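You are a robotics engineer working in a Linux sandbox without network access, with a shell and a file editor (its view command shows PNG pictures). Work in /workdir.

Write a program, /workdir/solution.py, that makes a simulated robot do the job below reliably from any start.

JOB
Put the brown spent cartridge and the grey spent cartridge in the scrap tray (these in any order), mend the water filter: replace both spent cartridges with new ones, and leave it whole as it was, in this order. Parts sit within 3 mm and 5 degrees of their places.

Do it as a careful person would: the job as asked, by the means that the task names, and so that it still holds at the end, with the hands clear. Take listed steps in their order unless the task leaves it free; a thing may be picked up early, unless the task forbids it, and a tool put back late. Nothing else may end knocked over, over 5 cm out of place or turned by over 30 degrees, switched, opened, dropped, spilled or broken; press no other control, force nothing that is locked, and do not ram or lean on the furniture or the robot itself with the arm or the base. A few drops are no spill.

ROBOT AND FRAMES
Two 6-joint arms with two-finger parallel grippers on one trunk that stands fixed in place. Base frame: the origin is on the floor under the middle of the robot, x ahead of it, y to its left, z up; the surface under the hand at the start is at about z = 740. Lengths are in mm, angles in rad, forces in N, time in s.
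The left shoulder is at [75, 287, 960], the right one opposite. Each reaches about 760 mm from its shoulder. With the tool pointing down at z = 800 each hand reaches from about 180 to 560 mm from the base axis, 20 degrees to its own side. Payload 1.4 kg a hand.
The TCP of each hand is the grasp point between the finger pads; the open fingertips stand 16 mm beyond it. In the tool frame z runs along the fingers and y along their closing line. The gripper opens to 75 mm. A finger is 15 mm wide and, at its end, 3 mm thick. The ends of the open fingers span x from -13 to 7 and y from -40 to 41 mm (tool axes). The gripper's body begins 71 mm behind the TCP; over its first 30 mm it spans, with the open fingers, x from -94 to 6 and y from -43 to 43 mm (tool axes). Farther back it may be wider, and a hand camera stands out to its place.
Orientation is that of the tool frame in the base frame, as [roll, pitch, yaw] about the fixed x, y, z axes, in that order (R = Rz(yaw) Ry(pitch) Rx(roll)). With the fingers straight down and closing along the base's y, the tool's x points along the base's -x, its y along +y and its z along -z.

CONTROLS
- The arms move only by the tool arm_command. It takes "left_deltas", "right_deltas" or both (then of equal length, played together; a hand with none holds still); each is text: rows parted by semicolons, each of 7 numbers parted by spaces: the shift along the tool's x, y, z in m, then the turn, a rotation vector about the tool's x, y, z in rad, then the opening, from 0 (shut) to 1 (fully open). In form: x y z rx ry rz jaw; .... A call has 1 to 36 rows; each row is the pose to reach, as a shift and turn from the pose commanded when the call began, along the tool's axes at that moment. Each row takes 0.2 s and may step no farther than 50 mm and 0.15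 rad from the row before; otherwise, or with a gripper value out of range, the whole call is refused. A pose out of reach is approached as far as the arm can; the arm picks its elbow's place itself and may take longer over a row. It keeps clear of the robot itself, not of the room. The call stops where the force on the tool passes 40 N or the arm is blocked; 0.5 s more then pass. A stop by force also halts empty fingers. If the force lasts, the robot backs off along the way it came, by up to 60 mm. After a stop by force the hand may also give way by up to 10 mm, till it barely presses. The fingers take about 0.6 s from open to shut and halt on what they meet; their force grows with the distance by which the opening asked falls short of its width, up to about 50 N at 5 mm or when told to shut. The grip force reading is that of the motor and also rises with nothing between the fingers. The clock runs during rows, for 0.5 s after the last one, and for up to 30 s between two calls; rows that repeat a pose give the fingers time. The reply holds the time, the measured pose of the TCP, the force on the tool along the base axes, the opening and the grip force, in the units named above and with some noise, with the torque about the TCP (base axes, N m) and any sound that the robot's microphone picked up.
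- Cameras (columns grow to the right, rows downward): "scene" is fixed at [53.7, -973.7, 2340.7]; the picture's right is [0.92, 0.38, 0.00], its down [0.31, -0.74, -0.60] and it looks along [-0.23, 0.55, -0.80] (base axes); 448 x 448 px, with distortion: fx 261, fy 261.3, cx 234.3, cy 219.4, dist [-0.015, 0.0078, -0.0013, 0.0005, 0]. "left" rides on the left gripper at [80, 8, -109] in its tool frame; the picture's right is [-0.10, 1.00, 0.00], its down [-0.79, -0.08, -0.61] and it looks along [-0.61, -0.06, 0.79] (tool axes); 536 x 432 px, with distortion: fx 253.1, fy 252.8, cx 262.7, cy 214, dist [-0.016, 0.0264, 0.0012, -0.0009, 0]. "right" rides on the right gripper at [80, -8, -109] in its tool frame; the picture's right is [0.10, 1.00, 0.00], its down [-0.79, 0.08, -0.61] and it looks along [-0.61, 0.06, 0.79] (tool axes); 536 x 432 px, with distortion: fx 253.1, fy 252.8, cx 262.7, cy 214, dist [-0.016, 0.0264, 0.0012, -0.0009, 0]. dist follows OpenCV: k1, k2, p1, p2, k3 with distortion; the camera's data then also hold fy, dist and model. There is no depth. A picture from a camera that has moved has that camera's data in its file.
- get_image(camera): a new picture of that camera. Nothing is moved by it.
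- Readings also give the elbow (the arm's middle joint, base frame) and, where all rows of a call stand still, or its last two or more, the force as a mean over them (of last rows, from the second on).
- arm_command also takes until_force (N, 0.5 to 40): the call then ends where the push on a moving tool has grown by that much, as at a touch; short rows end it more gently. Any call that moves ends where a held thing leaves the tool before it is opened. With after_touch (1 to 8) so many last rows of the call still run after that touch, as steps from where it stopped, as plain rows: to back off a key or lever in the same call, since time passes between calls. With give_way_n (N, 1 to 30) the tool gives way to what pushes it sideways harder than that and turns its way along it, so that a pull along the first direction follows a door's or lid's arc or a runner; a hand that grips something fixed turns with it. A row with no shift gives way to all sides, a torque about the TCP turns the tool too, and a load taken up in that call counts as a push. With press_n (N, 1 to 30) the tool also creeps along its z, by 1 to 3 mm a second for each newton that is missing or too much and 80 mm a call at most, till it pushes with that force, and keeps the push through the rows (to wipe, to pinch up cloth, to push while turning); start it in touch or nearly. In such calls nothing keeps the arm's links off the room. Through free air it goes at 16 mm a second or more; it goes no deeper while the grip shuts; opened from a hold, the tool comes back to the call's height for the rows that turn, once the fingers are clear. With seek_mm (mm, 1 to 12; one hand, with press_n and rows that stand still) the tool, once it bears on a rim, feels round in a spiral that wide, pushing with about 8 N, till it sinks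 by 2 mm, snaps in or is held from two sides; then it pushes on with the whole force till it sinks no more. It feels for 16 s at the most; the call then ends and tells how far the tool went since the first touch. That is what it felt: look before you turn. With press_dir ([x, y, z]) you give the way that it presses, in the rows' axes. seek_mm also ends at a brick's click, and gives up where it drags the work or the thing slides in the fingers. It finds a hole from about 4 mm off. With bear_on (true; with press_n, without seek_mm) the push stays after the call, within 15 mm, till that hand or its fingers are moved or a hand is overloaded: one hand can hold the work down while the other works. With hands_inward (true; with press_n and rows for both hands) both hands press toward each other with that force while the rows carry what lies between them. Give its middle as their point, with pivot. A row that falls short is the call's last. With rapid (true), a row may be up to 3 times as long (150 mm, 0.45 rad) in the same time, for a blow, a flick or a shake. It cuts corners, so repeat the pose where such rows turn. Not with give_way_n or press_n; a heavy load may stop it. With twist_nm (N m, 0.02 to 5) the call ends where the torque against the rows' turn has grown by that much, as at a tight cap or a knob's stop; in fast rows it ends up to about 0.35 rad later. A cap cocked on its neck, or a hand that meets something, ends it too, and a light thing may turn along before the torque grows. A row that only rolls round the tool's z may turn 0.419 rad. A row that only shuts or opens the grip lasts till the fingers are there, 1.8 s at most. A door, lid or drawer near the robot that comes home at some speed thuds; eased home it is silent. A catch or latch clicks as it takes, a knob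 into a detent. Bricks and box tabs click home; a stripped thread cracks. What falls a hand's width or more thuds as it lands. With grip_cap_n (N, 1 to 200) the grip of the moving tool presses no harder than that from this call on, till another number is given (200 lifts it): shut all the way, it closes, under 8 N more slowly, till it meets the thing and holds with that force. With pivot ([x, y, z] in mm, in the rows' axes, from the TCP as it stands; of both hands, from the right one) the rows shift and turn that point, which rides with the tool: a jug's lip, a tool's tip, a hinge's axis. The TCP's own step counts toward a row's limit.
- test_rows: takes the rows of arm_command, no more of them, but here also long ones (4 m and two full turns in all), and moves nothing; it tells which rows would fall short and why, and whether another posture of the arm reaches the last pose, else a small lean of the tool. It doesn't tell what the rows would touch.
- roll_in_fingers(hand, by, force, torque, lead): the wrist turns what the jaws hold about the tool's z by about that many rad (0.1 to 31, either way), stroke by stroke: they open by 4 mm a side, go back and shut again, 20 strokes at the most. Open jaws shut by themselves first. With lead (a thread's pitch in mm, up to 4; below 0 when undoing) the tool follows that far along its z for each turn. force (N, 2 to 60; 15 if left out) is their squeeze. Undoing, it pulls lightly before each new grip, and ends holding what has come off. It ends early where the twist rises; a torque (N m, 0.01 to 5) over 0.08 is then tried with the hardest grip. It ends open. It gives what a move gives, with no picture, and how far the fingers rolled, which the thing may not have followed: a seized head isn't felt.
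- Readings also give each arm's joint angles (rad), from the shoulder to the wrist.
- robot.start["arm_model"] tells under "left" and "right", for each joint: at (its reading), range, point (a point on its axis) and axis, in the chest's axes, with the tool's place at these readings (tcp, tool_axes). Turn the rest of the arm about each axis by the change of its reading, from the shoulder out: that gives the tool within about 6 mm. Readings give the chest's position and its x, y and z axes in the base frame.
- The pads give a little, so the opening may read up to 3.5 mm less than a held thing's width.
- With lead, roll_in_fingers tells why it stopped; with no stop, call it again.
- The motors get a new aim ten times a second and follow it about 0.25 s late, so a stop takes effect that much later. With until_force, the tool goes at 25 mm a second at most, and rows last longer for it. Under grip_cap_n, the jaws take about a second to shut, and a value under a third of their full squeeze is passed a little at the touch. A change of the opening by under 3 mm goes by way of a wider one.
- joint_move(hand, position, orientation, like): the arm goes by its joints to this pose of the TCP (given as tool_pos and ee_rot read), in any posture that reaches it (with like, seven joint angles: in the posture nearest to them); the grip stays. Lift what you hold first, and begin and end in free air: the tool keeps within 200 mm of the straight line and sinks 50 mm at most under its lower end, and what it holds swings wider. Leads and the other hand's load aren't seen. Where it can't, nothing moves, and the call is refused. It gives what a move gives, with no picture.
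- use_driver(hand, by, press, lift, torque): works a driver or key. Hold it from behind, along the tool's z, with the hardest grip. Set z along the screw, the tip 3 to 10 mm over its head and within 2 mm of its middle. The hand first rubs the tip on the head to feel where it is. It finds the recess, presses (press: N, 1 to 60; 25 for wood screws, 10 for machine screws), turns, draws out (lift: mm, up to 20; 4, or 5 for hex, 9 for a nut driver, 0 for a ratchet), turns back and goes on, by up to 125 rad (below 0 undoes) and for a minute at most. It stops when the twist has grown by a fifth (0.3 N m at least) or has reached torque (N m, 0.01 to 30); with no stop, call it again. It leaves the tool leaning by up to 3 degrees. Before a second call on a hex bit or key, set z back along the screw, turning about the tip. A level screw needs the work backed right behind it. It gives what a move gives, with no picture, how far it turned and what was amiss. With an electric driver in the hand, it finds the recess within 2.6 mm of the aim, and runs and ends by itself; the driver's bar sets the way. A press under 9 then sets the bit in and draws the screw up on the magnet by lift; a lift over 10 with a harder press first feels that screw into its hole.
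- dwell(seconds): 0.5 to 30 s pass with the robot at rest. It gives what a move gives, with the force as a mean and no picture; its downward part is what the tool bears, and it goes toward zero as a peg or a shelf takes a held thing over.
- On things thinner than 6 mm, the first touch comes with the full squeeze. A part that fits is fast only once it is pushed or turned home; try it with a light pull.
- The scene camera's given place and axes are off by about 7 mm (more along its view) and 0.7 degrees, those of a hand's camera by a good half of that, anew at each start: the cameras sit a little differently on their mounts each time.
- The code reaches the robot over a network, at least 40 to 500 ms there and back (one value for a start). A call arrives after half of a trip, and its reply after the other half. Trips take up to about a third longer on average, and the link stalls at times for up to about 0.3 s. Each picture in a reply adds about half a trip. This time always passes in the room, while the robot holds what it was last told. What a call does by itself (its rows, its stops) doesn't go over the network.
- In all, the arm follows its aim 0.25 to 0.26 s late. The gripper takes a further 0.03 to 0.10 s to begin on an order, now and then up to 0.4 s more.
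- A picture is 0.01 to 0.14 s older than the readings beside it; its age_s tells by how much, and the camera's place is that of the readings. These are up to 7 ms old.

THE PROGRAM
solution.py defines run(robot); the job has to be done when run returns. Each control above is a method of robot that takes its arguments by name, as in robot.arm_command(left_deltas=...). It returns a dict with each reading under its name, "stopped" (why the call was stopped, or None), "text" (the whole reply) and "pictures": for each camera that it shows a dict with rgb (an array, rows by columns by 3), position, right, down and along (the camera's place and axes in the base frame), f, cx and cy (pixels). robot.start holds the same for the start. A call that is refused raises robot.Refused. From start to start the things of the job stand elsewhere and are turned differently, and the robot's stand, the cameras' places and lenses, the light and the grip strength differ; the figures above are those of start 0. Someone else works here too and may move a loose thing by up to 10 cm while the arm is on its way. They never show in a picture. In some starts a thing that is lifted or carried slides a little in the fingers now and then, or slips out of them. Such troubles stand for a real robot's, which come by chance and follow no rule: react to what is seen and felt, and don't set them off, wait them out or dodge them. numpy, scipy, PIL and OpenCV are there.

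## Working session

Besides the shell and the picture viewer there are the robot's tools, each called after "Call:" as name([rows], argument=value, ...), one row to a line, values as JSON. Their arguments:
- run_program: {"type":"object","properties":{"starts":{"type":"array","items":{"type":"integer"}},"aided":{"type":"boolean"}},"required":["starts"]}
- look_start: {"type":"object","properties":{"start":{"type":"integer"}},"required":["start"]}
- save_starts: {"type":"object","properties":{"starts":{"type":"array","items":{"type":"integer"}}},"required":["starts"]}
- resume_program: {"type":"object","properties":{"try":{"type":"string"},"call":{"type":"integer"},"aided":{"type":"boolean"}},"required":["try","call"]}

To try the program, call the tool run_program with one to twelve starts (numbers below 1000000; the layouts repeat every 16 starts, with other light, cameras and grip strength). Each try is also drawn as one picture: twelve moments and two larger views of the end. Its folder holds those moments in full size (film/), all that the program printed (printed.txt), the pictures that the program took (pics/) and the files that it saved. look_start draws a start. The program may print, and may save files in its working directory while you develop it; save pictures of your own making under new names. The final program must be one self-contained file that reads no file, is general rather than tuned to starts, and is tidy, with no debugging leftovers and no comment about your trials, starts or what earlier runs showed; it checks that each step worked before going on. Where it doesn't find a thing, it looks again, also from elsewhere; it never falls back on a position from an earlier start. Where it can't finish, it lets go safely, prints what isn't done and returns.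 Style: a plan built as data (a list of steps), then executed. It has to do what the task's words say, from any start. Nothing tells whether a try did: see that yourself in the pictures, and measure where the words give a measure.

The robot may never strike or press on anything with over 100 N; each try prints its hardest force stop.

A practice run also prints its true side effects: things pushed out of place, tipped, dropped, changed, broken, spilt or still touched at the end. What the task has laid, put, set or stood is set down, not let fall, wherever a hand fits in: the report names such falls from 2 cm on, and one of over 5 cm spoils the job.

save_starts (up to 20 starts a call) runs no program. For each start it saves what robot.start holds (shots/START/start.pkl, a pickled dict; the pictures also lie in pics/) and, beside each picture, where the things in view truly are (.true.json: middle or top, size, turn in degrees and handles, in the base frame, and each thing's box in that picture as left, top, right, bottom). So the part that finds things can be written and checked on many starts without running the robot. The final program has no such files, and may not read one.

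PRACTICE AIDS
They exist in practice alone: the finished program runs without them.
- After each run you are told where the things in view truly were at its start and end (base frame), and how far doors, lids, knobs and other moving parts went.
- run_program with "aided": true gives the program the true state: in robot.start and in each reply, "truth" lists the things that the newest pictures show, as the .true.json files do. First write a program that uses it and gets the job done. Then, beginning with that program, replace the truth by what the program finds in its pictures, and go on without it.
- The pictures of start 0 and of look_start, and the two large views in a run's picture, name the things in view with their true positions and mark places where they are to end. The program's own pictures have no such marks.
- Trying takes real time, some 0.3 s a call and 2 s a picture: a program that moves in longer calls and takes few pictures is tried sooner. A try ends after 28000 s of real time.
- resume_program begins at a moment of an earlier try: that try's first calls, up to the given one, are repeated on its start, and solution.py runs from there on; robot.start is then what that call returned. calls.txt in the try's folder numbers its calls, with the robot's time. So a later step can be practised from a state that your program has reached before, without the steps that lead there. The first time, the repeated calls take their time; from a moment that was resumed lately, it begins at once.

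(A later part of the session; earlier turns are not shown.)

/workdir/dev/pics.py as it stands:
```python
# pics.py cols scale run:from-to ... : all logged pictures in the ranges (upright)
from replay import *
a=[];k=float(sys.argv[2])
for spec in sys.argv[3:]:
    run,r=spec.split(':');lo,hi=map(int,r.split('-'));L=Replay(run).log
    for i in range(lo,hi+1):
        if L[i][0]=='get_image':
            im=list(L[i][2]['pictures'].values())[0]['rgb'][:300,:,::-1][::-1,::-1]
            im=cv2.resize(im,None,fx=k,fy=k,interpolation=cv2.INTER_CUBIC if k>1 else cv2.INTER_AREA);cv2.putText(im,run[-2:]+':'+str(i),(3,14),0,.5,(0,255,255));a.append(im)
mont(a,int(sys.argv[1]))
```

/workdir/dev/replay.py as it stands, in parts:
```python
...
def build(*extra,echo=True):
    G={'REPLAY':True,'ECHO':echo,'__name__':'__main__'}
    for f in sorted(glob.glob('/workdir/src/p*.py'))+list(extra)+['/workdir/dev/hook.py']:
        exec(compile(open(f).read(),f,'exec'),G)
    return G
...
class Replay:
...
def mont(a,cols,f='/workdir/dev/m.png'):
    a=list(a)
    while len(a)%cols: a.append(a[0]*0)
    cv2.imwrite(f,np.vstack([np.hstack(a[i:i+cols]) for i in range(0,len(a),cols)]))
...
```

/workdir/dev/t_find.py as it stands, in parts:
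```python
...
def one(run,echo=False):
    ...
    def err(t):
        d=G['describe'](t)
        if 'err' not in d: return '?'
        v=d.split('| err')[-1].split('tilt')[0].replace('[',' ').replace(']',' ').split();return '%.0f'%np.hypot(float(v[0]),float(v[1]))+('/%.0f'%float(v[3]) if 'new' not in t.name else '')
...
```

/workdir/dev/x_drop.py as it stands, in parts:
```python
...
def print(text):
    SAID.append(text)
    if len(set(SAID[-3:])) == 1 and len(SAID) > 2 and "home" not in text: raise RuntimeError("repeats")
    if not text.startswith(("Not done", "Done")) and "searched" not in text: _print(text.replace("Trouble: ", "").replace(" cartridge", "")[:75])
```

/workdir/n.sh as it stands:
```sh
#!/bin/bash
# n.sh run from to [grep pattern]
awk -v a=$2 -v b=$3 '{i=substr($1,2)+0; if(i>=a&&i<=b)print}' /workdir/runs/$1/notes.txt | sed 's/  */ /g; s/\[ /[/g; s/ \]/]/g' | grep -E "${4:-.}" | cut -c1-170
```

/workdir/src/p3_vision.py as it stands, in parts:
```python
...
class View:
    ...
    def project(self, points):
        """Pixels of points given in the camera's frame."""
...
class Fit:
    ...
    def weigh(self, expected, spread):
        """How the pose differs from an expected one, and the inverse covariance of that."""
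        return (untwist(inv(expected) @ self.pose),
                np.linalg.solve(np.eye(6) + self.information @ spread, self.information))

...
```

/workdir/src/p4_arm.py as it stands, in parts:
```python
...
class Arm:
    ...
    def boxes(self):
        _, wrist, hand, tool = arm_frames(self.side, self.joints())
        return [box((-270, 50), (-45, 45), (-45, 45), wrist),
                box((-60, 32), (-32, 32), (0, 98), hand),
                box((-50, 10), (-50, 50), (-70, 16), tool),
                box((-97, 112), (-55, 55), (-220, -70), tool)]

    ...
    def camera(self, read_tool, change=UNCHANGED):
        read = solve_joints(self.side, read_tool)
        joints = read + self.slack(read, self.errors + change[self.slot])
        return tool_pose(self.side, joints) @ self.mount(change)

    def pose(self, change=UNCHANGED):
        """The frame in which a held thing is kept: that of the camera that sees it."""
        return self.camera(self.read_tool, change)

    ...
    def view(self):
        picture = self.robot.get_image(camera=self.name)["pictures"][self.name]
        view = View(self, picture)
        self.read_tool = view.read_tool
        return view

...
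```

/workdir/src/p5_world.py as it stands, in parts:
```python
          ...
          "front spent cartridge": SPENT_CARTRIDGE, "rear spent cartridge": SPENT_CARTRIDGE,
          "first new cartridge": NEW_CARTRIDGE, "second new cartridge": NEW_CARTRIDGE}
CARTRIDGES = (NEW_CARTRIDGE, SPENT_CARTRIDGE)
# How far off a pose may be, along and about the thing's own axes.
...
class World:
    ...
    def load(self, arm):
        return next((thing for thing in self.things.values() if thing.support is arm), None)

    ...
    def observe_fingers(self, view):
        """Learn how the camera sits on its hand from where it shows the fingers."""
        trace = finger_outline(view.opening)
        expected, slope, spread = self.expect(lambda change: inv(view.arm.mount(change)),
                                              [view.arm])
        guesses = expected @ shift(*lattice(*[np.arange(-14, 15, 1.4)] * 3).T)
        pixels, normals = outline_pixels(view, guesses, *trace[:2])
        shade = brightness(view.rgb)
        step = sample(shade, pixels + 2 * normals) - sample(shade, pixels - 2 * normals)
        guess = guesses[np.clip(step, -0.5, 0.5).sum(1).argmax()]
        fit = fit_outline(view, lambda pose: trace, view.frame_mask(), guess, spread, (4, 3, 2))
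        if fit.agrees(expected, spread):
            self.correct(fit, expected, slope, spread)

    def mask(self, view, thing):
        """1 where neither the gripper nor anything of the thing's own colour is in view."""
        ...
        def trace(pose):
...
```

```bash
cd /workdir && ./n.sh 046_start78 261 312 "second|glide|stroke|LOC|PICK|PLACE| jug" | sed 's/second new/2nd/; s/ lean / l/' | cut -c1-130 | head -64
```

```text
[261] see l 61/102 d204 x8 o1 2nd [221.3 68.5 783.9] -0.0 l0.0 | err [-10.7 3.5 0.9] 12.0 tilt 0
[261] PICK right 2nd cartridge w32 tilt 30 head -90 t=583.5
[265] see r 88/111 d229 x1 o1 2nd [222. 68.1 783.9] 0.0 l0.0 | err [-10. 3.1 0.9] 12.0 tilt 0
[266] glide r [222. 68.1 849.] miss [-0.4 -3.2 2.6] [-0.4 0.2 -0.2] F [0.1 0.4 0.] w 62.0
[267] glide r [222. 68.1 849.] miss [-0.7 -2. -0.1] [0.2 0.2 -0.2] F [-0.4 -0.2 1.5] w 62.0
[268] glide r [222. 68.1 849.] miss [-0.8 -1.4 -1.9] [-0.1 0.3 -0.] F [-1.9 -3.5 0.3] w 62.0
[269] glide r [222. 68.1 849.] miss [0.4 -0. -1.3] [0. 0.2 -0.1] F [-1.2 -1.4 -0.6] w 62.0
[270] see r 99/119 d206 x1 o1 2nd [222.2 68. 783.9] 0.0 l0.0 | err [-9.8 3. 0.9] 12.0 tilt 0
[271] glide r [222.2 68. 825.1] miss [0.6 1.2 0.9] [-0.1 0.1 0.1] F [-0.3 0.4 0.5] w 62.0
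[273] glide r [222.5 69.5 875.5] miss [-3. -8.6 -7.8] [-1.4 0.8 -0.1] F [-1.4 -0.7 -1.9] w 32.4
[274] see r 57/99 d189 x0 o1 2nd [218.2 59.1 826.6] 0.0 l1.0 | err [-7.8 2.1 1.6] 12.0 tilt 2
[274] PLACE right 2nd cartridge jug [57.5 0. 45.] l0
[276] see r 329/338 d340 x4 o1 jug [439.6 -80.5 810.4] -59.5 l0.4 | err [-4.4 6.5 -0.6] 0.5 tilt 0
[276] see r 46/81 d189 x0 o1 2nd [450.3 -114.2 942.6] -59.3 l2.0 | err [-3.7 6.8 -1.4] 10.7 tilt 3
[277] glide r [454.5 -109.7 948.1] miss [-3.3 -3.8 -3.8] [-0.6 1.2 0.] F [-0.1 0.1 -0.7] w 32.4
[278] glide r [454.5 -109.7 948.1] miss [-1.1 -1.5 -3.6] [-0.3 0.6 -0.2] F [1.9 1.1 -0.7] w 32.4
[279] glide r [454.5 -109.7 948.1] miss [-0.8 -1.2 -3.4] [-0.1 0.7 -0.] F [-0.7 -0.2 -1.3] w 32.4
[280] glide r [454.5 -109.7 948.1] miss [-0.5 -0.1 -2.3] [-0.2 0.2 0.] F [1.3 0.1 -0.8] w 32.4
[281] see r 464/476 d303 x2 o1 jug [439.5 -80.3 810.3] -59.5 l0.4 | err [-4.5 6.7 -0.7] 0.5 tilt 0
[281] see r 51/77 d189 x0 o1 2nd [453.4 -110.7 904.9] -59.4 l0.6 | err [-3.6 7.3 -1.1] 10.6 tilt 2
[282] glide r [454.2 -109.6 931.2] miss [0.7 -0.1 1.6] [0.1 -0.5 -0.] F [1.4 0.5 -0.6] w 32.4
[283] glide r [454.2 -109.6 931.2] miss [-0.4 -0.5 1.1] [0.2 -0.2 -0.] F [-0.4 -1. -1.2] w 32.4
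[284] glide r [454. -109.7 902.2] miss [0.7 0.5 3.4] [0.3 -0.5 -0.] F [0. 0.4 1.] w 32.4
[285] glide r [453.8 -109.8 877.2] miss [3.4 1.8 18.3] [0.9 -1.1 -0.4] F [1.1 0.1 6.5] w 32.3
[286] glide r [453.9 -109.9 877.2] miss [3.1 2.7 18.6] [0.8 -1.3 -0.9] F [1.3 0.2 4.4] w 32.3
[287] glide r [453.8 -109.7 877.2] miss [3.4 2.3 18.3] [0.9 -1.6 0.6] F [0. -0.9 6.8] w 32.3
[288] glide r [453.8 -109.6 877.2] miss [3.5 2. 18.2] [1. -1.5 1.] F [-2.5 -1.3 4.9] w 32.3
[289] glide r [453.9 -110. 877.2] miss [3.5 2.1 18.] [0.8 -1.7 -1.2] F [-2.1 -0.4 4.1] w 32.3
[290] glide r [454. -110.1 877.2] miss [3. 2.4 16.8] [0.9 -1.7 -1.] F [-4.1 -1.7 3.8] w 32.3
[291] glide r [453.7 -109.5 877.2] miss [4.7 2.3 16.8] [0.6 -2.3 3.2] F [-0.5 -4. 5.6] w 31.7
[292] glide r [453.7 -109.4 877.2] miss [4.7 2.5 16.9] [0.4 -2.3 4.4] F [-2.2 -4.3 5.9] w 31.7
[293] glide r [454. -110.1 877.2] miss [4.9 2.4 14.5] [1.5 -1.5 -3.6] F [-2.6 0. 3.7] w 31.7
[294] glide r [458.9 -107.8 988.] miss [-2.5 -4.3 -9.6] [-0.9 1.6 0.3] F [-0.2 -0.9 -2.] w 31.7
[294] TROUBLE the 2nd cartridge did not go home
[295] PLACE right 2nd cartridge jug [57.5 0. 45.] l0
[297] see r 236/243 d332 x21 o1 jug [423. -90.5 810.4] -61.4 l0.4 | err [-3. 8.5 -0.6] 1.6 tilt 0
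[297] see r 63/82 d185 x2 o1 2nd [447.8 -117.4 941.4] -59.1 l4.4 | err [-2.2 7.6 -0.6] 2.9 tilt 7
[297] TROUBLE the jug has moved
[298] PLACE right 2nd cartridge jug [57.5 0. 45.] l0
[300] see r 310/319 d334 x1 o1 jug [422.6 -91.9 810.4] -61.6 l0.4 | err [-3.4 7.1 -0.6] 1.4 tilt 0
[300] see r 64/83 d185 x0 o1 2nd [430.6 -127. 940.1] -60.9 l3.3 | err [-2.4 6. 0.1] 3.1 tilt 5
[301] glide r [437.6 -121.3 947.8] miss [-3.4 -3.7 -3.6] [-0.7 1.6 0.3] F [1. -0.2 0.3] w 31.7
[302] glide r [437.6 -121.3 947.8] miss [-0.6 -1.9 -4.7] [-0.4 0.6 -0.1] F [2.5 0.3 -0.8] w 31.7
[303] glide r [437.6 -121.3 947.8] miss [0.3 -1.6 -2.9] [-0. 0.3 -0.1] F [1.1 1.5 -1.] w 31.7
[304] see r 457/469 d296 x1 o1 jug [422.5 -92.1 810.4] -61.6 l0.4 | err [-3.5 6.9 -0.6] 1.4 tilt 0
[304] see r 64/86 d184 x0 o1 2nd [435.6 -124.7 904.3] -61.6 l0.9 | err [-2.4 7.3 0.3] 3.4 tilt 2
[305] glide r [437.4 -121.2 930.8] miss [-1. -1.1 2.] [0.1 0. -0.1] F [0. 0.2 -0.1] w 31.7
[306] glide r [437.4 -121.2 930.8] miss [-0.3 -0.8 0.7] [0.1 -0.1 -0.1] F [-0.5 -0.7 0.2] w 31.7
[307] glide r [437.2 -121.3 901.8] miss [0.7 0.6 2.6] [0.5 -0.5 0.] F [1.1 -0.1 0.] w 31.7
[308] glide r [437. -121.3 876.8] miss [0.8 0.6 3.5] [0.5 -0.8 0.] F [0.5 0.7 -0.4] w 31.7
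[309] glide r [437. -121.4 865.8] miss [1. 0. 3.9] [0.4 -0.6 -0.1] F [0.8 0.4 0.] w 31.7
[310] stroke [0.8 -0.5 -1.3] [0.1 -0. -0.] F [0.2 0.2 11.1] 
[311] glide r [436.7 -122.4 865.5] miss [1.1 1.4 2.9] [0.5 -0.9 -0.] F [0.5 -1.1 0.1] w 31.7
```

```bash
cd /workdir && ./n.sh 046_start85 146 180 "second|LOC|PICK|PLACE|SEAR" | sed 's/second new/2nd/; s/ lean / l/' | cut -c1-130; ./n.sh 046_start85 258 314 " lid|stroke|LOC|PICK|PLACE| jug" | sed 's/second new/2nd/; s/ lean / l/' | cut -c1-130; cd dev; OMP_NUM_THREADS=1 python3 pics.py 4 0.6 046_start85:160-177 046_start83:171-171 046_start83:187-190
```

```text
[146] see r 55/86 d324 x3 o1 2nd [668.9 -174.2 780.8] -10.6 l0.1 | err [-4.1 -14.2 -2.2] 18.4 tilt 0
[146] PICK right 2nd cartridge w34 tilt 60 head -107 t=297.6
[149] see r 93/115 d185 x8 o1 2nd [670.5 -173.4 780.5] -10.9 l0.1 | err [-2.5 -13.4 -2.5] 18.1 tilt 0
[153] see r NO 2nd [670.5 -173.4 780.5] -10.9 l0.1 | err [-2.5 -13.4 -2.5] 18.1 tilt 0
[157] see r 44/76 d136 x10 o1 2nd [658.7 -182.1 816.9] -11.6 l16.8 | err [-7.3 -21.1 -1.1] 17.4 tilt 2
[157] PLACE right 2nd cartridge None [550. -275. 740.] l0
[159] see r NO 2nd [541. -276.4 822.7] -89.5 l2.2 | err [-17. -5.4 -0.3] 17.5 tilt 14
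[166] RELOCATED 2nd [586.9 -280.4 783.] -90.0 l0.0 | err [-3.1 -11.4 0.] 17.0 tilt 0
[166] see r 88/124 d186 x4 o0 2nd [584.7 -280. 783.1] -90.0 l0.1 | err [-5.3 -11. 0.1] 17.0 tilt 0
[166] LOCATE 2nd cartridge
[168] see r 70/70 d278 x5 o0 2nd [582.7 -280.7 782.8] -90.0 l0.1 | err [-7.3 -11.7 -0.2] 17.0 tilt 0
[170] see r 68/80 d332 x1 o0 2nd [583.1 -280.7 782.7] -90.0 l0.1 | err [-6.9 -11.7 -0.3] 17.0 tilt 0
[172] see r 48/63 d435 x2 o0 2nd [582.7 -280.8 782.7] -90.0 l0.1 | err [-7.3 -11.8 -0.3] 17.0 tilt 0
[174] see r 78/90 d281 x3 o0 2nd [582. -281. 782.7] -90.0 l0.1 | err [-8. -12. -0.3] 17.0 tilt 0
[176] see r 62/69 d518 x2 o0 2nd [581.7 -281.2 782.7] -90.0 l0.0 | err [-8.3 -12.2 -0.3] 17.0 tilt 0
[178] see r 76/96 d264 x0 o0 2nd [581.7 -281.2 782.7] -90.0 l0.1 | err [-8.3 -12.2 -0.3] 17.0 tilt 0
[178] SEARCH 2nd cartridge
[258] see l 202/218 d148 x0 o1 lid [317.2 446.9 804.7] 45.3 l0.9 | err [9.2 -6.1 -0.3] -0.7 tilt 1
[258] PLACE left lid jug [0. 0. 135.] l0
[260] see l NO jug [452.3 -65.9 810.1] -50.1 l0.6 | err [-0.7 -8.9 -0.9] -1.1 tilt 0
[260] see l 201/201 d153 x13 o1 lid [433.9 -44. 926.1] -49.9 l1.5 | err [0.9 -8. 1.1] -0.9 tilt 1
[260] LOCATE jug
[262] see r NO jug [452.3 -65.9 810.1] -50.1 l0.6 | err [-0.7 -8.9 -0.9] -1.1 tilt 0
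[262] see r NO lid [433.9 -44. 926.1] -49.9 l1.5 | err [0.9 -8. 0.1] -0.9 tilt 1
[265] see r 216/248 d518 x1 o1 jug [452.6 -65.9 810.1] -50.1 l0.6 | err [-0.4 -8.9 -0.9] -1.1 tilt 0
[265] see r 35/57 d715 x2 o1 lid [223.7 467.5 1053.8] 45.8 l2.7 | err [8.7 -8.5 0.8] -1.2 tilt 3
[268] see l NO jug [452.5 -65.9 810.1] -50.0 l0.6 | err [-0.5 -8.9 -0.9] -1.0 tilt 0
[268] see l 192/192 d157 x9 o1 lid [435.4 -43.5 928.4] -49.8 l0.7 | err [1.4 -7.5 1.4] -0.8 tilt 0
[271] stroke [-8.1 -5.2 9.4] [-4.4 3.6 0.] F [3. -2.8 6.2] 
[272] stroke [-7.4 1.6 8.6] [-3.6 3.6 1.8] F [-3.7 -2.7 3.3] 
[273] stroke [-8.9 2.8 5.5] [-0.1 4.2 0.8] F [1.8 -5.4 7.3] 
[274] stroke [-2.8 -2. 6.9] [-0.6 3.8 0.2] F [-9.3 9.1 2.5] 
[275] stroke [-1.9 -2.3 4.8] [-0.3 0.4 -0.1] F [-2.6 3.5 9.9] 
[276] stroke [-6.1 -0.9 2.7] [-0.2 1.5 -0.] F [-1.5 2. 16.7] 
[277] TROUBLE the lid did not go home
[278] PLACE left lid jug [0. 0. 135.] l0
[280] see l NO jug [452.5 -65.9 810.1] -50.0 l0.6 | err [-0.5 -8.9 -0.9] -1.0 tilt 0
[280] see l 190/190 d157 x1 o1 lid [435.2 -43.2 930.3] -49.9 l2.5 | err [1.2 -8.2 1.3] -0.9 tilt 3
[280] LOCATE jug
[282] see r 120/208 d461 x2 o1 jug [452.7 -65.3 810.1] -48.9 l0.6 | err [-0.3 -8.3 -0.9] 0.1 tilt 0
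[282] see r NO lid [435.2 -43.1 930.3] -49.9 l2.5 | err [1.2 -8.1 0.3] -0.9 tilt 3
[287] stroke [-6.7 4. 9.4] [4.1 2.9 -0.1] F [0.3 -0.1 2.4] 
[288] stroke [-6.2 -5.7 9.] [3.3 2.9 -1.1] F [3.9 2.1 2.9] 
[289] stroke [-6.9 -4.7 5.6] [0. 3.6 -1.1] F [1.2 3.8 1.9] 
[290] stroke [-2.2 -3.1 6.] [-0. 3.2 -0.7] F [-7.8 7.9 2.] 
[291] stroke [-0.5 -2.7 4.6] [-0. -0. -0.8] F [-3. 3.5 7.9] 
[292] stroke [-5.1 -0.7 1.8] [0.2 0.5 -0.7] F [-1.5 1.6 16.3] 
[293] TROUBLE the lid did not go home
[294] PLACE left lid jug [0. 0. 135.] l0
[297] see l NO jug [452.3 -64.7 810.1] -49.1 l0.6 | err [-1.7 -6.7 -0.9] -0.1 tilt 0
[297] see l 191/191 d156 x1 o1 lid [432.6 -40.4 930.3] -49.3 l3.1 | err [0.6 -7.4 0.3] -1.3 tilt 3
[297] LOCATE jug
[299] see r NO jug [452.3 -64.7 810.1] -49.1 l0.6 | err [-1.7 -6.7 -0.9] -0.1 tilt 0
[299] see r NO lid [432.6 -40.4 930.3] -49.3 l3.1 | err [0.6 -7.4 0.3] -1.3 tilt 3
[302] see r 206/250 d514 x1 o1 jug [453.6 -66.8 810.] -50.0 l0.6 | err [-0.4 -8.8 -1.] -1.0 tilt 0
[305] see l NO jug [453.5 -66.6 810.] -50.0 l0.6 | err [-0.5 -8.6 -1.] -1.0 tilt 0
[305] see l 192/192 d158 x4 o1 lid [433.5 -43.2 928.1] -49.9 l1.4 | err [1.5 -7.2 1.1] -0.9 tilt 1
[309] stroke [-8.6 -6.5 9.1] [-4.7 3.7 0.] F [2.1 -2. 4.6] 
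[310] stroke [-9.1 3.5 8.4] [-3.8 3.7 1.2] F [-2.5 -3.8 4.2] 
[311] stroke [-10.2 2.8 5.5] [-0.3 4. 0.9] F [1.8 -5.5 7.5] 
[312] stroke [-0.3 -2.4 4.3] [-0.7 3.3 0.1] F [-8.8 8.4 2.4] 
[313] stroke [0.3 -2.9 0.8] [-1. 0. -0.3] F [-2.6 3.2 8.5] 
[314] stroke [-4.6 -1.5 -1.8] [-0.8 1.6 -0.2] F [-1.1 0.6 17.2] 
```

View /workdir/dev/m.png

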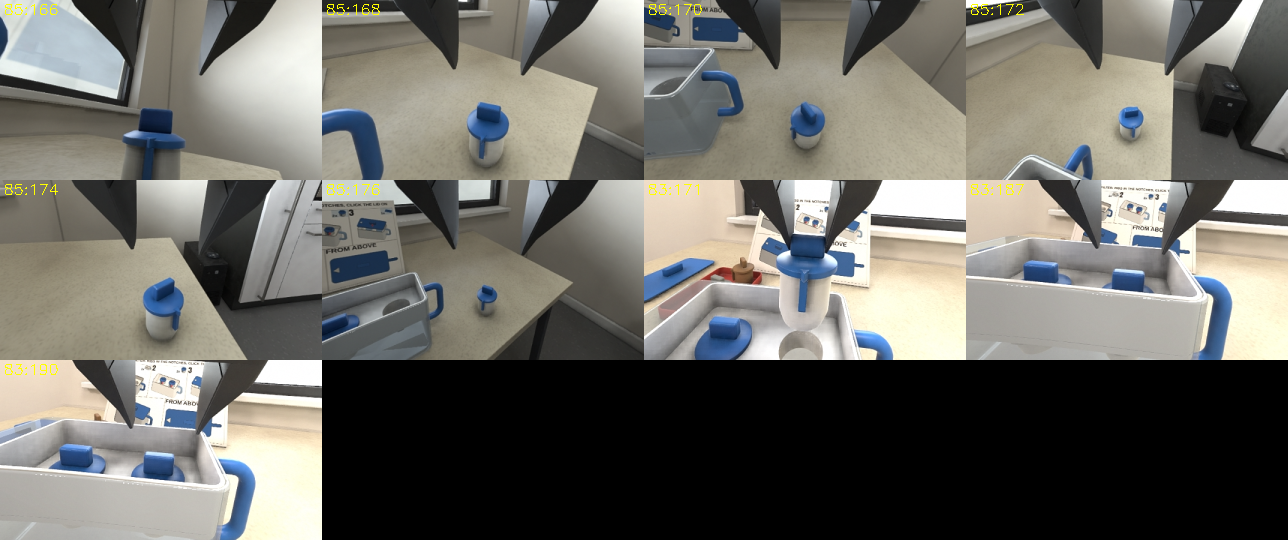

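```bash
cd /workdir/dev && cp -r ../src /tmp/src_046 && ../n.sh 046_start85 0 146 "second" | grep -v NO | sed 's/second new/2nd/; s/ lean / l/' | cut -c1-110 | tail -8; cat > t_fit.py <<'E'
from replay import *
run=sys.argv[1];want=[tuple(map(int,r.split('-'))) for r in sys.argv[2].split(',')];name=sys.argv[3]
G=build(*sys.argv[4:],echo=False);rb=Replay(run,want[-1][1])
W=G['World'];_o=W.observe;_f=G['fit_outline'];S={};ims=[]
def fit(view,trace,mask,e,sp,re):
    f=_f(view,trace,mask,e,sp,re);t=S.get('on')
    if t:
        d,w=f.weigh(e,sp);h=lambda p:np.degrees(G['heading'](view.camera()@p))
        print('   ',rb.i,len(f.matched),len(f.visible),'lop' if f.lopsided else '','d2 %.0f'%(d@w@d),'head %.0f>%.0f'%(h(e),h(f.pose)),' '.join(f'{n[:3]} {f.matched.count(p)}/{f.visible.count(p)}' for n,p in t.shape.pieces.items() if p.edge))
        u0=view.project(G['apply'](f.pose,np.array([[0,0,t.shape.centre-10]])))[0];k=np.linalg.norm(f.pose[:3,3])/t.shape.radius*.55
        M=np.array([[-k,0,110+k*u0[0]],[0,-k,110+k*u0[1]]]);im=cv2.warpAffine(view.rgb.clip(0,255).astype(np.uint8)[...,::-1].copy(),M,(220,220),flags=cv2.INTER_CUBIC)
        for u in view.project(G['apply'](f.pose,trace(f.pose)[0])): cv2.circle(im,tuple((M@[*u,1]*4).astype(int)),3,(0,255,0),-1,shift=2)
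        cv2.putText(im,str(rb.i),(3,14),0,.5,(0,255,255));ims.append(im)
    return f
G['fit_outline']=fit
def obs(s,v,t,search=False):
    S['on']=t if t.name.startswith(name) and any(a<=rb.i<=b for a,b in want) else None
    r=_o(s,v,t,search);S['on']=None
    return r
W.observe=obs
G['Worker'].stand_back=lambda s:None;G['print']=lambda *a:None
try:G['run'](rb)
except End:pass
mont(ims[:18],6)
E
OMP_NUM_THREADS=1 python3 t_fit.py 046_start85 140-153,166-178 second
```

```text
[121] see l 51/51 d512 x1 o0 2nd [669.1 -174.1 781.8] 0.0 l0.1 | err [-3.9 -14.1 -1.2] 29.0 tilt 0
[126] see l 38/38 d488 x1 o0 2nd [669.3 -174.1 781.8] 0.0 l0.1 | err [-3.7 -14.1 -1.2] 29.0 tilt 0
[137] LOCATE 2nd cartridge
[140] see r 82/96 d280 x17 o0 2nd [668.7 -174.3 781.3] 0.0 l0.1 | err [-4.3 -14.3 -1.7] 29.0 tilt 0
[142] see r 64/69 d268 x8 o0 2nd [669.4 -174.4 780.9] 0.0 l0.1 | err [-3.6 -14.4 -2.1] 29.0 tilt 0
[144] see r 55/69 d432 x1 o0 2nd [669.7 -174.2 780.9] 0.0 l0.1 | err [-3.3 -14.2 -2.1] 29.0 tilt 0
[146] see r 55/86 d324 x3 o1 2nd [668.9 -174.2 780.8] -10.6 l0.1 | err [-4.1 -14.2 -2.2] 18.4 tilt 0
[146] PICK right 2nd cartridge w34 tilt 60 head -107 t=297.6
    140 57 97  d2 12 head 0>-24 rib 15/25 cap 35/45 poi 1/10 tab 6/17
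    140 82 96  d2 7 head -32>-31 rib 13/26 cap 45/45 poi 7/7 tab 17/18
    140 61 82  d2 7 head 148>153 rib 0/0 cap 44/49 poi 0/15 tab 17/18
    142 48 92  d2 7 head 0>-5 rib 0/29 cap 35/39 poi 0/0 tab 13/24
    142 75 95  d2 5 head -32>-33 rib 13/31 cap 40/40 poi 0/0 tab 22/24
    142 64 69  d2 5 head 148>148 rib 0/0 cap 42/45 poi 0/0 tab 22/24
    144 54 70  d2 3 head 0>-29 rib 11/27 cap 28/28 poi 0/0 tab 15/15
    144 55 69  d2 0 head -32>-32 rib 13/27 cap 28/28 poi 0/0 tab 14/14
    144 41 49  d2 0 head 148>149 rib 0/0 cap 29/31 poi 0/6 tab 12/12
    146 55 86  d2 3 head 0>-11 rib 11/15 cap 40/41 poi 0/18 tab 4/12
    149 93 115  d2 8 head -11>-11 rib 0/3 cap 66/70 poi 0/0 tab 27/42
    153 71 151  d2 5 head -11>-9 rib 0/51 cap 37/55 poi 0/0 tab 34/45
    153 31 91  d2 2 head -16>-23 rib 6/33 cap 8/31 poi 0/0 tab 17/27
    153 27 60  d2 2 head 164>161 rib 0/0 cap 9/33 poi 0/0 tab 18/27
    166 31 134 lop d2 1 head -90>-92 rib 0/14 cap 0/65 poi 0/0 tab 31/55
    166 88 124  d2 1 head -112>-113 rib 16/32 cap 31/49 poi 0/0 tab 41/43
    166 71 95  d2 1 head 68>72 rib 0/0 cap 30/52 poi 0/0 tab 41/43
    168 79 96  d2 6 head -90>-106 rib 12/28 cap 49/49 poi 0/0 tab 18/19
    168 76 94  d2 0 head -112>-106 rib 11/28 cap 48/48 poi 0/0 tab 17/18
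    168 70 70  d2 0 head 68>72 rib 0/0 cap 53/53 poi 0/0 tab 17/17
    170 64 79  d2 1 head -90>-108 rib 12/20 cap 44/47 poi 5/6 tab 3/6
    170 68 80  d2 0 head -112>-108 rib 12/20 cap 47/48 poi 5/6 tab 4/6
    170 50 72  d2 0 head 68>75 rib 0/0 cap 46/50 poi 0/16 tab 4/6
    172 48 63  d2 2 head -90>-105 rib 11/26 cap 33/33 poi 0/0 tab 4/4
    172 45 60  d2 0 head -112>-111 rib 11/26 cap 31/31 poi 0/0 tab 3/3
    172 36 49  d2 0 head 68>68 rib 0/0 cap 31/32 poi 2/14 tab 3/3
    174 78 90  d2 5 head -90>-109 rib 12/24 cap 46/46 poi 6/6 tab 14/14
    174 72 84  d2 0 head -112>-110 rib 12/24 cap 46/46 poi 0/0 tab 14/14
    174 60 79  d2 0 head 68>73 rib 0/0 cap 46/50 poi 0/15 tab 14/14
    176 57 69  d2 2 head -90>-107 rib 15/27 cap 27/27 poi 0/0 tab 15/15
    176 62 69  d2 0 head -104>-108 rib 20/27 cap 27/27 poi 0/0 tab 15/15
    176 41 45  d2 0 head 76>72 rib 0/0 cap 29/31 poi 0/2 tab 12/12
    178 76 96  d2 2 head -90>-108 rib 13/29 cap 39/39 poi 5/5 tab 19/23
    178 74 96  d2 1 head -104>-109 rib 12/29 cap 38/39 poi 5/6 tab 19/22
    178 56 76  d2 1 head 76>68 rib 0/0 cap 31/37 poi 5/17 tab 20/22
```

View /workdir/dev/m.png

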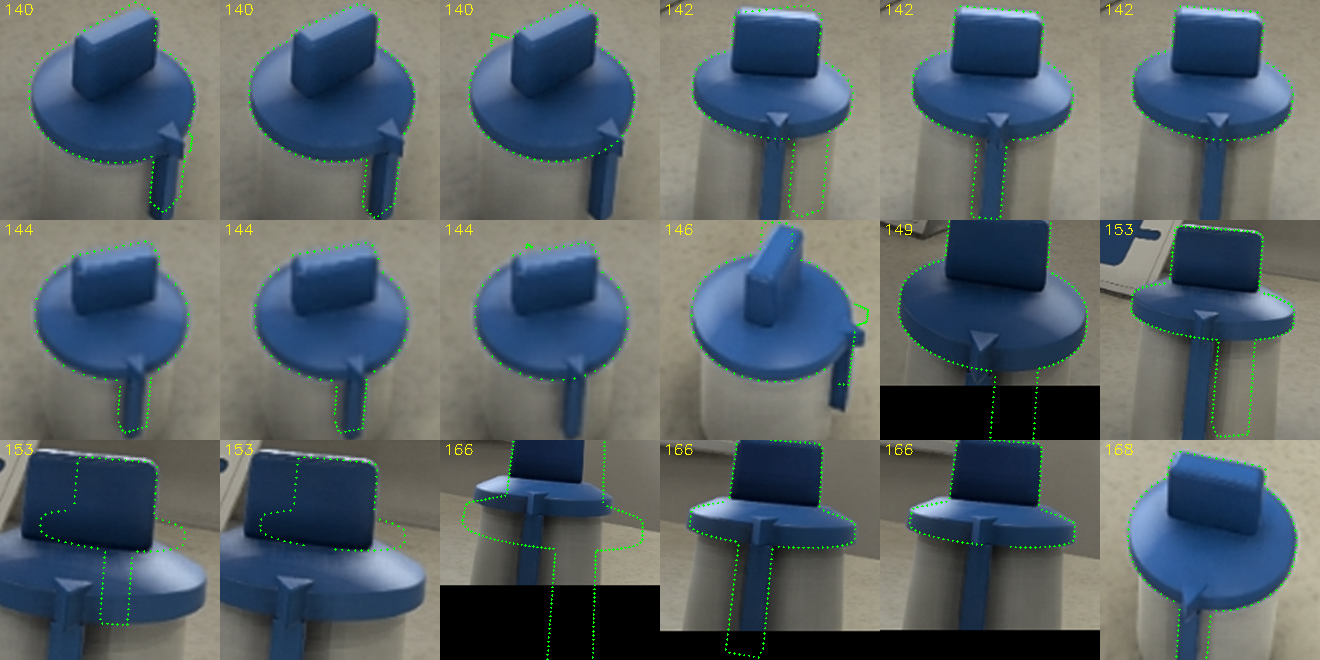

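```bash
cd /workdir/dev && cat t_or2.py | head -40; cat mk_spin.py | head -30; cat > mk_views.py <<'E'
# collect every observation of a new cartridge, with the whole world state before it
from replay import *
import os
def one(run):
    G=build(echo=False);rb=Replay(run);W=G['World'];_o=W.observe;out=[]
    def obs(s,v,t,search=False):
        r=_o(s,v,t,search)
        if r and t.shape in G['CARTRIDGES']:
            f=G['LAST']['fit'];d=G['describe'](t)
            if np.linalg.norm(f.pose[:3,3])<345 and 'err' in d:
                e=d.split('| err')[1].replace('[',' ').replace(']',' ').split()
                out.append(dict(i=rb.i,name=t.name,pose=np.linalg.inv(v.camera())@t.pose(),fit=f.pose,yawerr=float(e[3]),tilt=float(e[5]),rgb=v.rgb.astype(np.float16),lens={k:x for k,x in v.lens.items() if k!='rgb'},mask=s.mask(v,t).astype(np.uint8),camera=v.camera(),held=t.held,injug=t.support is s.jug,table=v.arm.table_colour,boxes=s.boxes(without=[t,s.load(v.arm)])))
        return r
    W.observe=obs;G['Worker'].stand_back=lambda s:None;G['print']=lambda *a:None
    try:G['run'](rb)
    except End:pass
    pickle.dump(out,open(f'/tmp/views_{run}.pkl','wb'));print(run,rb.i,len(out),flush=True)
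for r in sys.argv[1:]: one(os.path.basename(r))
E
export OMP_NUM_THREADS=1; (python3 mk_views.py ../runs/046_start7* ../runs/046_start8[0-3] > /tmp/a.txt 2>&1 & python3 mk_views.py ../runs/046_start8[4-9] > /tmp/b.txt 2>&1; wait); cat /tmp/a.txt /tmp/b.txt
```

```text
from replay import *
G=build(echo=False); rb=Replay('031_start20',137); V={}
G['wrap'](G['Arm'],'view',after=lambda r,a:V.update({len(G['LOG'])-1:r}))
try: G['run'](rb)
except End: pass
w=G['LAST']['worker'].world;out=[]
for ev in (0,1):
  for i,n in ((90,2),(92,2),(97,2),(136,3)):
    view,thing=V[i],w.cartridges[n]
    P=np.linalg.inv(view.camera())@thing.pose()
    f=G['fit_outline'](view,w.tracer(view,thing),w.mask(view,thing),P,np.diag(G['HANDLED']**2/4),(5,3,2));P=f.pose
    if ev: print(i,{k:(f.matched.count(p),f.visible.count(p)) for k,p in thing.shape.pieces.items()})
    c=view.project((P@[0,-15,45,1])[:3]).astype(int)
    src=np.dstack([127+127*view.evidence('blue')*w.mask(view,thing)]*3) if ev else view.rgb
    k=4;im=cv2.resize(src.clip(0,255).astype(np.uint8)[...,::-1],None,fx=k,fy=k,interpolation=cv2.INTER_CUBIC)
    for u in view.project(G['apply'](P,w.tracer(view,thing)(P)[0])): cv2.circle(im,tuple(((u+.5)*k).astype(int)),1,(0,255,0),-1)
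    im=cv2.getRectSubPix(im,(320,360),tuple((c*k).astype(float)))[::-1,::-1].copy();out.append(im)
mont(out,4)
from replay import *
import io,contextlib
D=[]
for run in sys.argv[1:]:
    G={'REPLAY':True,'ECHO':False,'__name__':'__main__'};exec(compile(open(f'/workdir/runs/{run}/solution.py').read(),'s','exec'),G)
    def after(r,w,view,t,*a,**k):
        if r and t.shape is G['NEW_CARTRIDGE'] and t.support is None and np.linalg.norm(t.centre()-view.camera()[:3,3])<340:
            ts=[u for u in G['LOG'][-1][2].get('truth',[]) if 'new cartridge' in u['name'] and 'centre' in u]
            if not ts: return
            u=min(ts,key=lambda u:np.linalg.norm(t.centre()-u['centre']))
            if np.linalg.norm(t.centre()-u['centre'])>45: return
            P=t.pose()@G['turn'](2,np.radians(u['yaw'])-G['heading'](t.pose()))
            D.append(dict(run=run,i=len(G['LOG'])-1,pic=view.lens,table=view.arm.table_colour,mask=w.mask(view,t),P=np.linalg.inv(view.camera())@P))
    G['wrap'](G['World'],'observe',after=after)
    with contextlib.redirect_stdout(io.StringIO()):
        try: G['run'](Replay(run))
        except End: pass
    print(run,len(D))
pickle.dump(D,open('spin.pkl','wb'))
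046_start74 203 47
046_start78 353 63
046_start79 205 39
046_start80 198 38
046_start82 219 44
046_start83 335 91
046_start84 201 37
046_start85 318 54
046_start86 203 58
046_start87 210 39
046_start88 228 47
046_start89 333 69
```

```bash
cd /workdir/dev && cat > t_rib.py <<'E'
from replay import *
G=build(echo=False);ims=[]
def mk(d):
    v=G['View'].__new__(G['View']);v.lens=d['lens'];v.rgb=d['rgb'].astype(np.float32);return v
for f in sorted(glob.glob('/tmp/views_046*')):
  D=[d for d in pickle.load(open(f,'rb')) if 'new' in d['name'] and abs(d['yawerr'])<3 and not d['injug']]
  for mode in (0,1):
    best=None
    for d in D:
        eye=np.linalg.inv(d['fit'])[:3,3]-[0,0,45];u=eye/np.linalg.norm(eye);v=mk(d)
        px=v.project(G['apply'](d['fit'],np.array([[0,-28,20.]])))
        if G['sample'](d['mask'].astype(np.float32),px[None])[0,0]<.9: continue
        sc=(-u[1] if mode==0 else abs(u[0]))**3/np.linalg.norm(eye)
        if best is None or sc>best[0]: best=(sc,d,v,u)
    _,d,v,u=best;a,z=np.meshgrid(np.arange(-15,15,.2),np.arange(68,18,-.2))
    P=np.stack([a,a*0-29,z],-1) if mode==0 else np.stack([a*0,a-28,z],-1)
    im=G['sample'](v.rgb,v.project(G['apply'](d['fit'],P.reshape(-1,3))).reshape(*a.shape,2)).clip(0,255).astype(np.uint8)[...,::-1].copy()
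    x0,x1=(-4.5,4.5) if mode==0 else (-2,4)
    cv2.rectangle(im,(int((x0+15)*5),int(11.5*5)),(int((x1+15)*5),36*5),(0,255,0));cv2.putText(im,f[-6:-4]+':%d %.1f'%(d['i'],u[2]),(3,244),0,.45,(0,0,255));ims.append(im)
mont(ims,8)
E
OMP_NUM_THREADS=1 python3 t_rib.py
```

```text
(no output)
```

View /workdir/dev/m.png

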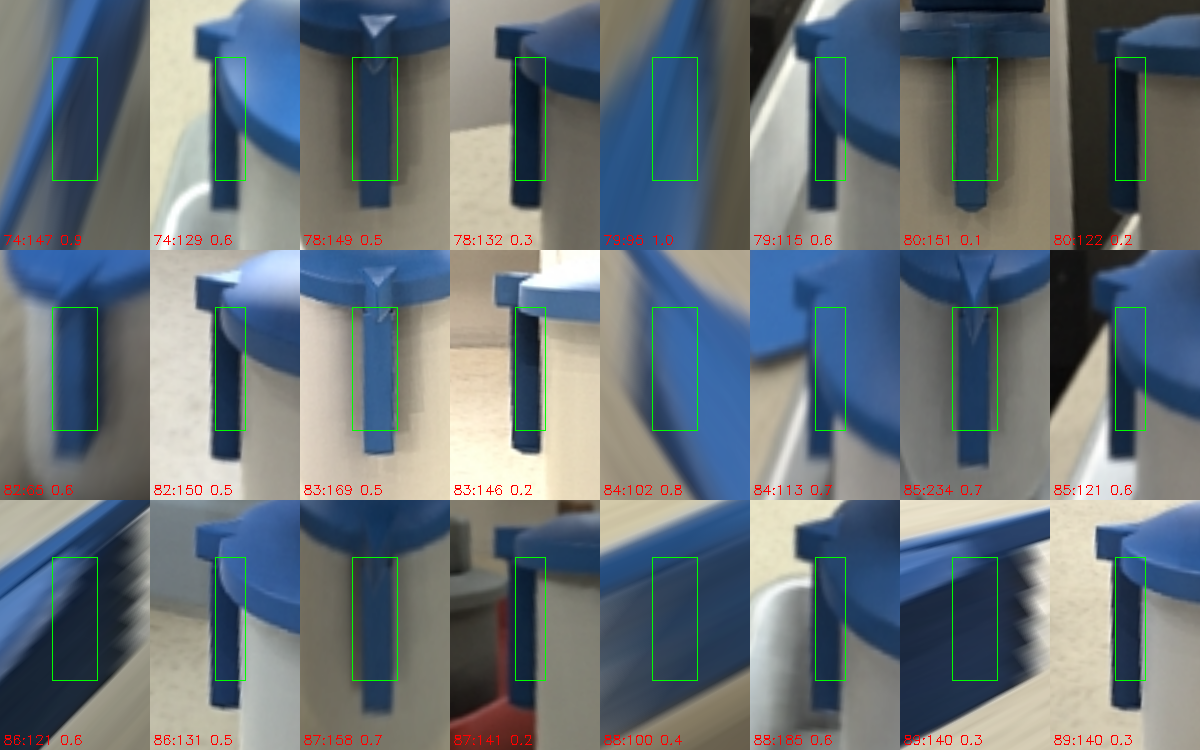

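```bash
cd /workdir/dev && cat > t_spin2.py <<'E'
from replay import *
G=build(echo=False);rng=np.random.default_rng(0);R=[]
S=G['NEW_CARTRIDGE']
if sys.argv[1]=='new':
    S.pieces['rib'].corners=G['lattice']([-3,3],[-31,-25],[27.5,56.5])
    S.pieces['pointer'].corners=np.vstack([G['lattice']([-3.3,3.3],[-26.5],[56.5,62.5]),G['lattice']([0],[-34],[56.5,62.5])])
def mk(d):
    v=G['View'].__new__(G['View']);v.lens=d['lens'];v.rgb=d['rgb'].astype(np.float32);return v
for f in sorted(glob.glob('/tmp/views_046*')):
  for d in pickle.load(open(f,'rb')):
    if 'new' not in d['name'] or d['injug'] or d['tilt']>10: continue
    v=mk(d);cam=d['camera'];mask=d['mask'].astype(np.float32)
    def trace(pose):
        p,t,c=G['outline'](S.pieces,pose);k=G['in_sight'](cam[:3,3],G['apply'](cam@pose,p),d['boxes']);return p[k],t[k],c[k]
    true=d['pose']@G['turn'](2,-np.radians(d['yawerr']))
    sp=np.diag(np.array([3,3,2,.015,.015,.3] if not d['held'] else [3,3,3,.05,.05,.3])**2)
    for a in [rng.uniform(-4,4),180,*rng.uniform(8,40,3)*rng.choice([-1,1],3),rng.uniform(40,320)]:
        fit=G['fit_outline'](v,trace,mask,true@G['turn'](2,np.radians(a)),sp,(10,5,3,2))
        R.append((f[-6:-4],d['i'],d['held'],a,np.degrees(G['heading'](np.linalg.inv(true)@fit.pose)),fit.good,[(fit.matched.count(p),fit.visible.count(p)) for n,p in S.pieces.items() if p.edge]))
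pickle.dump(R,open(f'/tmp/spin_{sys.argv[1]}.pkl','wb'))
E
export OMP_NUM_THREADS=1; time (python3 t_spin2.py new & python3 t_spin2.py old; wait); cat > t_spin3.py <<'E'
import pickle,numpy as np
for k in ('old','new'):
    R=pickle.load(open(f'/tmp/spin_{k}.pkl','rb'))
    held,a,e,good=(np.array([r[i] for r in R]) for i in (2,3,4,5));C=np.array([r[6] for r in R]);m,v=C[...,0],C[...,1]
    shows=lambda n,f:(m>=np.maximum(n,f*v))[:,[0,2]].any(1)
    frac=m.sum(1)/np.maximum(v.sum(1),1);rest=m[:,[0,2,3]].sum(1)/np.maximum(v[:,[0,2,3]].sum(1),1)
    mk,vk=m[:,[0,2]].sum(1),v[:,[0,2]].sum(1)
    for name,p in dict(now=shows(10,.7),frac=shows(10,.7)&(frac>.75),rest=shows(10,.7)&(rest>.7),both=(mk>=np.maximum(10,.7*vk)),both8=(mk>=np.maximum(8,.7*vk)),b8r=(mk>=np.maximum(8,.7*vk))&(frac>.8),b10r=(mk>=np.maximum(10,.7*vk))&(frac>.8)).items():
        p=p&good;t=(abs(a)<5)&~held
        print(k,name,'hit %.2f'%p[t].mean(),'of',t.sum(),'false',(p&(abs(e)>5)&~held).sum(),(p&(abs(e)>9)&~held).sum(),'held',(p&(abs(e)>5)&held).sum(),'rms %.1f'%np.sqrt((e[p&t]**2).mean()),'frac %.2f %.2f'%(frac[t].mean(),frac[(abs(a)<5)&held].mean()))
E
python3 t_spin3.py
```

```text
old now hit 0.55 of 179 false 11 7 held 17 rms 1.3 frac 0.91 0.83
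old frac hit 0.53 of 179 false 1 0 held 5 rms 1.2 frac 0.91 0.83
old rest hit 0.51 of 179 false 0 0 held 4 rms 1.2 frac 0.91 0.83
old both hit 0.49 of 179 false 0 0 held 4 rms 1.1 frac 0.91 0.83
old both8 hit 0.51 of 179 false 0 0 held 4 rms 1.1 frac 0.91 0.83
old b8r hit 0.50 of 179 false 0 0 held 1 rms 1.1 frac 0.91 0.83
old b10r hit 0.48 of 179 false 0 0 held 1 rms 1.1 frac 0.91 0.83
new now hit 0.79 of 179 false 17 13 held 26 rms 1.3 frac 0.96 0.90
new frac hit 0.79 of 179 false 2 1 held 18 rms 1.3 frac 0.96 0.90
new rest hit 0.78 of 179 false 1 1 held 21 rms 1.3 frac 0.96 0.90
new both hit 0.77 of 179 false 2 2 held 21 rms 1.3 frac 0.96 0.90
new both8 hit 0.78 of 179 false 2 2 held 21 rms 1.3 frac 0.96 0.90
new b8r hit 0.78 of 179 false 0 0 held 8 rms 1.3 frac 0.96 0.90
new b10r hit 0.77 of 179 false 0 0 held 8 rms 1.3 frac 0.96 0.90
real	0m44.591s
user	1m11.109s
sys	0m0.645s
```

```bash
cd /workdir/runs && for r in 03[3-9]_* 04*; do [ -f $r/notes.txt ] || continue; a=$(grep -c "PLACE.* lid jug" $r/notes.txt); b=$(grep -c "TROUBLE the lid did not go" $r/notes.txt); c=$(grep -c "TROUBLE the .* new cartridge did not go" $r/notes.txt); echo $r $a $b $c; done | awk '{n+=($2>0); if($3>0||$4>0)print} END{print n}'; for r in 046_* 044_*; do grep -A200 "PLACE.* lid jug" $r/notes.txt | grep stroke | sed -n '4,5p' | sed 's/.*stroke//; s/F.*//; s/  */ /g' | tr '\n' ' '; echo $r; done
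```

```text
036_start43 2 1 0
041_start16 2 0 1
044_start60 2 1 0
044_start61 1 0 2
044_start65 2 1 0
045_start71 1 0 1
046_start78 1 0 1
046_start85 3 2 0
52
 [ 4.3 -0.9 3.8] [-0.6 1.9 0.6]   [ 4.5 -0.7 0.5] [-0.4 -0.8 0. ]  046_start74
 [-1.1 -1.7 4. ] [-0.6 2.9 -0. ]   [-0.6 -1.9 0.1] [-0.6 0.3 -0.3]  046_start78
 [-6.9 0.6 5.7] [-0.5 3.7 0.1]   [ 2.1 -0.2 1.1] [-0.5 -0.7 -0.4]  046_start79
 [ 0.1 -0.6 2.9] [0.1 3.4 0.1]   [ 1.3 -0.7 -0.6] [ 0.1 0.1 -0.3]  046_start80
 [1.3 0.6 5.4] [-0. 2.3 -0.3]   [ 5.9 -2. 0.5] [-0.3 -0.3 0.5]  046_start82
 [ 0.6 -0.5 5. ] [-0.5 2.5 0. ]   [-1.3 -0.2 0.3] [-0.5 0.1 0.2]  046_start83
 [ 3.9 -1.4 5.2] [-0.2 2.3 -0.7]   [ 4.6 -1.2 0.5] [-0.3 -0.6 -1.1]  046_start84
 [-2.8 -2. 6.9] [-0.6 3.8 0.2]   [-1.9 -2.3 4.8] [-0.3 0.4 -0.1]  046_start85
 [ 0.7 -1.5 3.3] [-0.8 2.7 -0.2]   [ 0.8 -2.3 -0.9] [-0.4 0.3 -0.4]  046_start86
 [ 0.1 -0.8 3.2] [-0.2 3.2 -0.3]   [ 0.6 -0.1 -1.6] [-0. 0.2 -1. ]  046_start87
 [1.9 3.4 1.8] [-0. 2.6 0.4]   [ 2.2 2.7 -2. ] [-0.2 -0.1 0. ]  046_start88
 [ 3.1 -2.1 5.1] [-1. 2.3 -0. ]   [ 2.7 -2.1 0.4] [-1. -0.1 -0.4]  046_start89
 [-1.8 -2.6 2.8] [-0.8 3.7 0.1]   [-0.5 -3.2 -0.9] [-1.1 0.7 -0.3]  044_start57
 [6.5 0.1 2.4] [-0.6 1.4 0.2]   [ 7.5 0.1 -0.3] [-0.6 -1.3 -0.1]  044_start58
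 [ 0.4 -1.7 2.5] [-0.2 2.9 0. ]   [ 1.2 -1.4 -0.7] [ 0.1 -0.1 -0.2]  044_start59
 [-2.1 -1.4 4.6] [-0.4 2.9 -0.2]   [ 0.2 -1.9 4.3] [-0.3 1.3 -0.5]  044_start60
 [ 0.7 -3.6 5.1] [-0.4 2.8 -0.2]   [ 1.2 -3.8 0.3] [-0.8 0.2 -0.6]  044_start61
 [ 0.5 -1.5 5.1] [-0.7 2.7 -0.1]   [ 0.4 -1.6 1. ] [-0.7 -0. -0.2]  044_start62
 [ 0.9 -0.2 4.2] [-0.4 2.7 -0.1]   [ 1.3 -0.3 -0.1] [-0.4 -0.4 -0.2]  044_start63
 [-0.9 0.4 3.2] [ 0.1 3.1 -0.2]   [-0. 0.6 -1. ] [-0. 0.1 -0.4]  044_start64
 [0.3 2.7 5.1] [-0.2 3.1 -0.2]   [6.6 1.7 3.4] [-0.3 -0.6 -0.6]  044_start65
 [7.3 2.7 5.3] [0.5 1.8 0.1]   [7.1 3.1 0.9] [ 0.5 -0.2 0.2]  044_start66
044_start67
 [ 4.5 -0.2 4.3] [-0.1 2.2 -0.4]   [5.1 0.1 0.2] [-0.2 -0.8 -0.8]  044_start68
```

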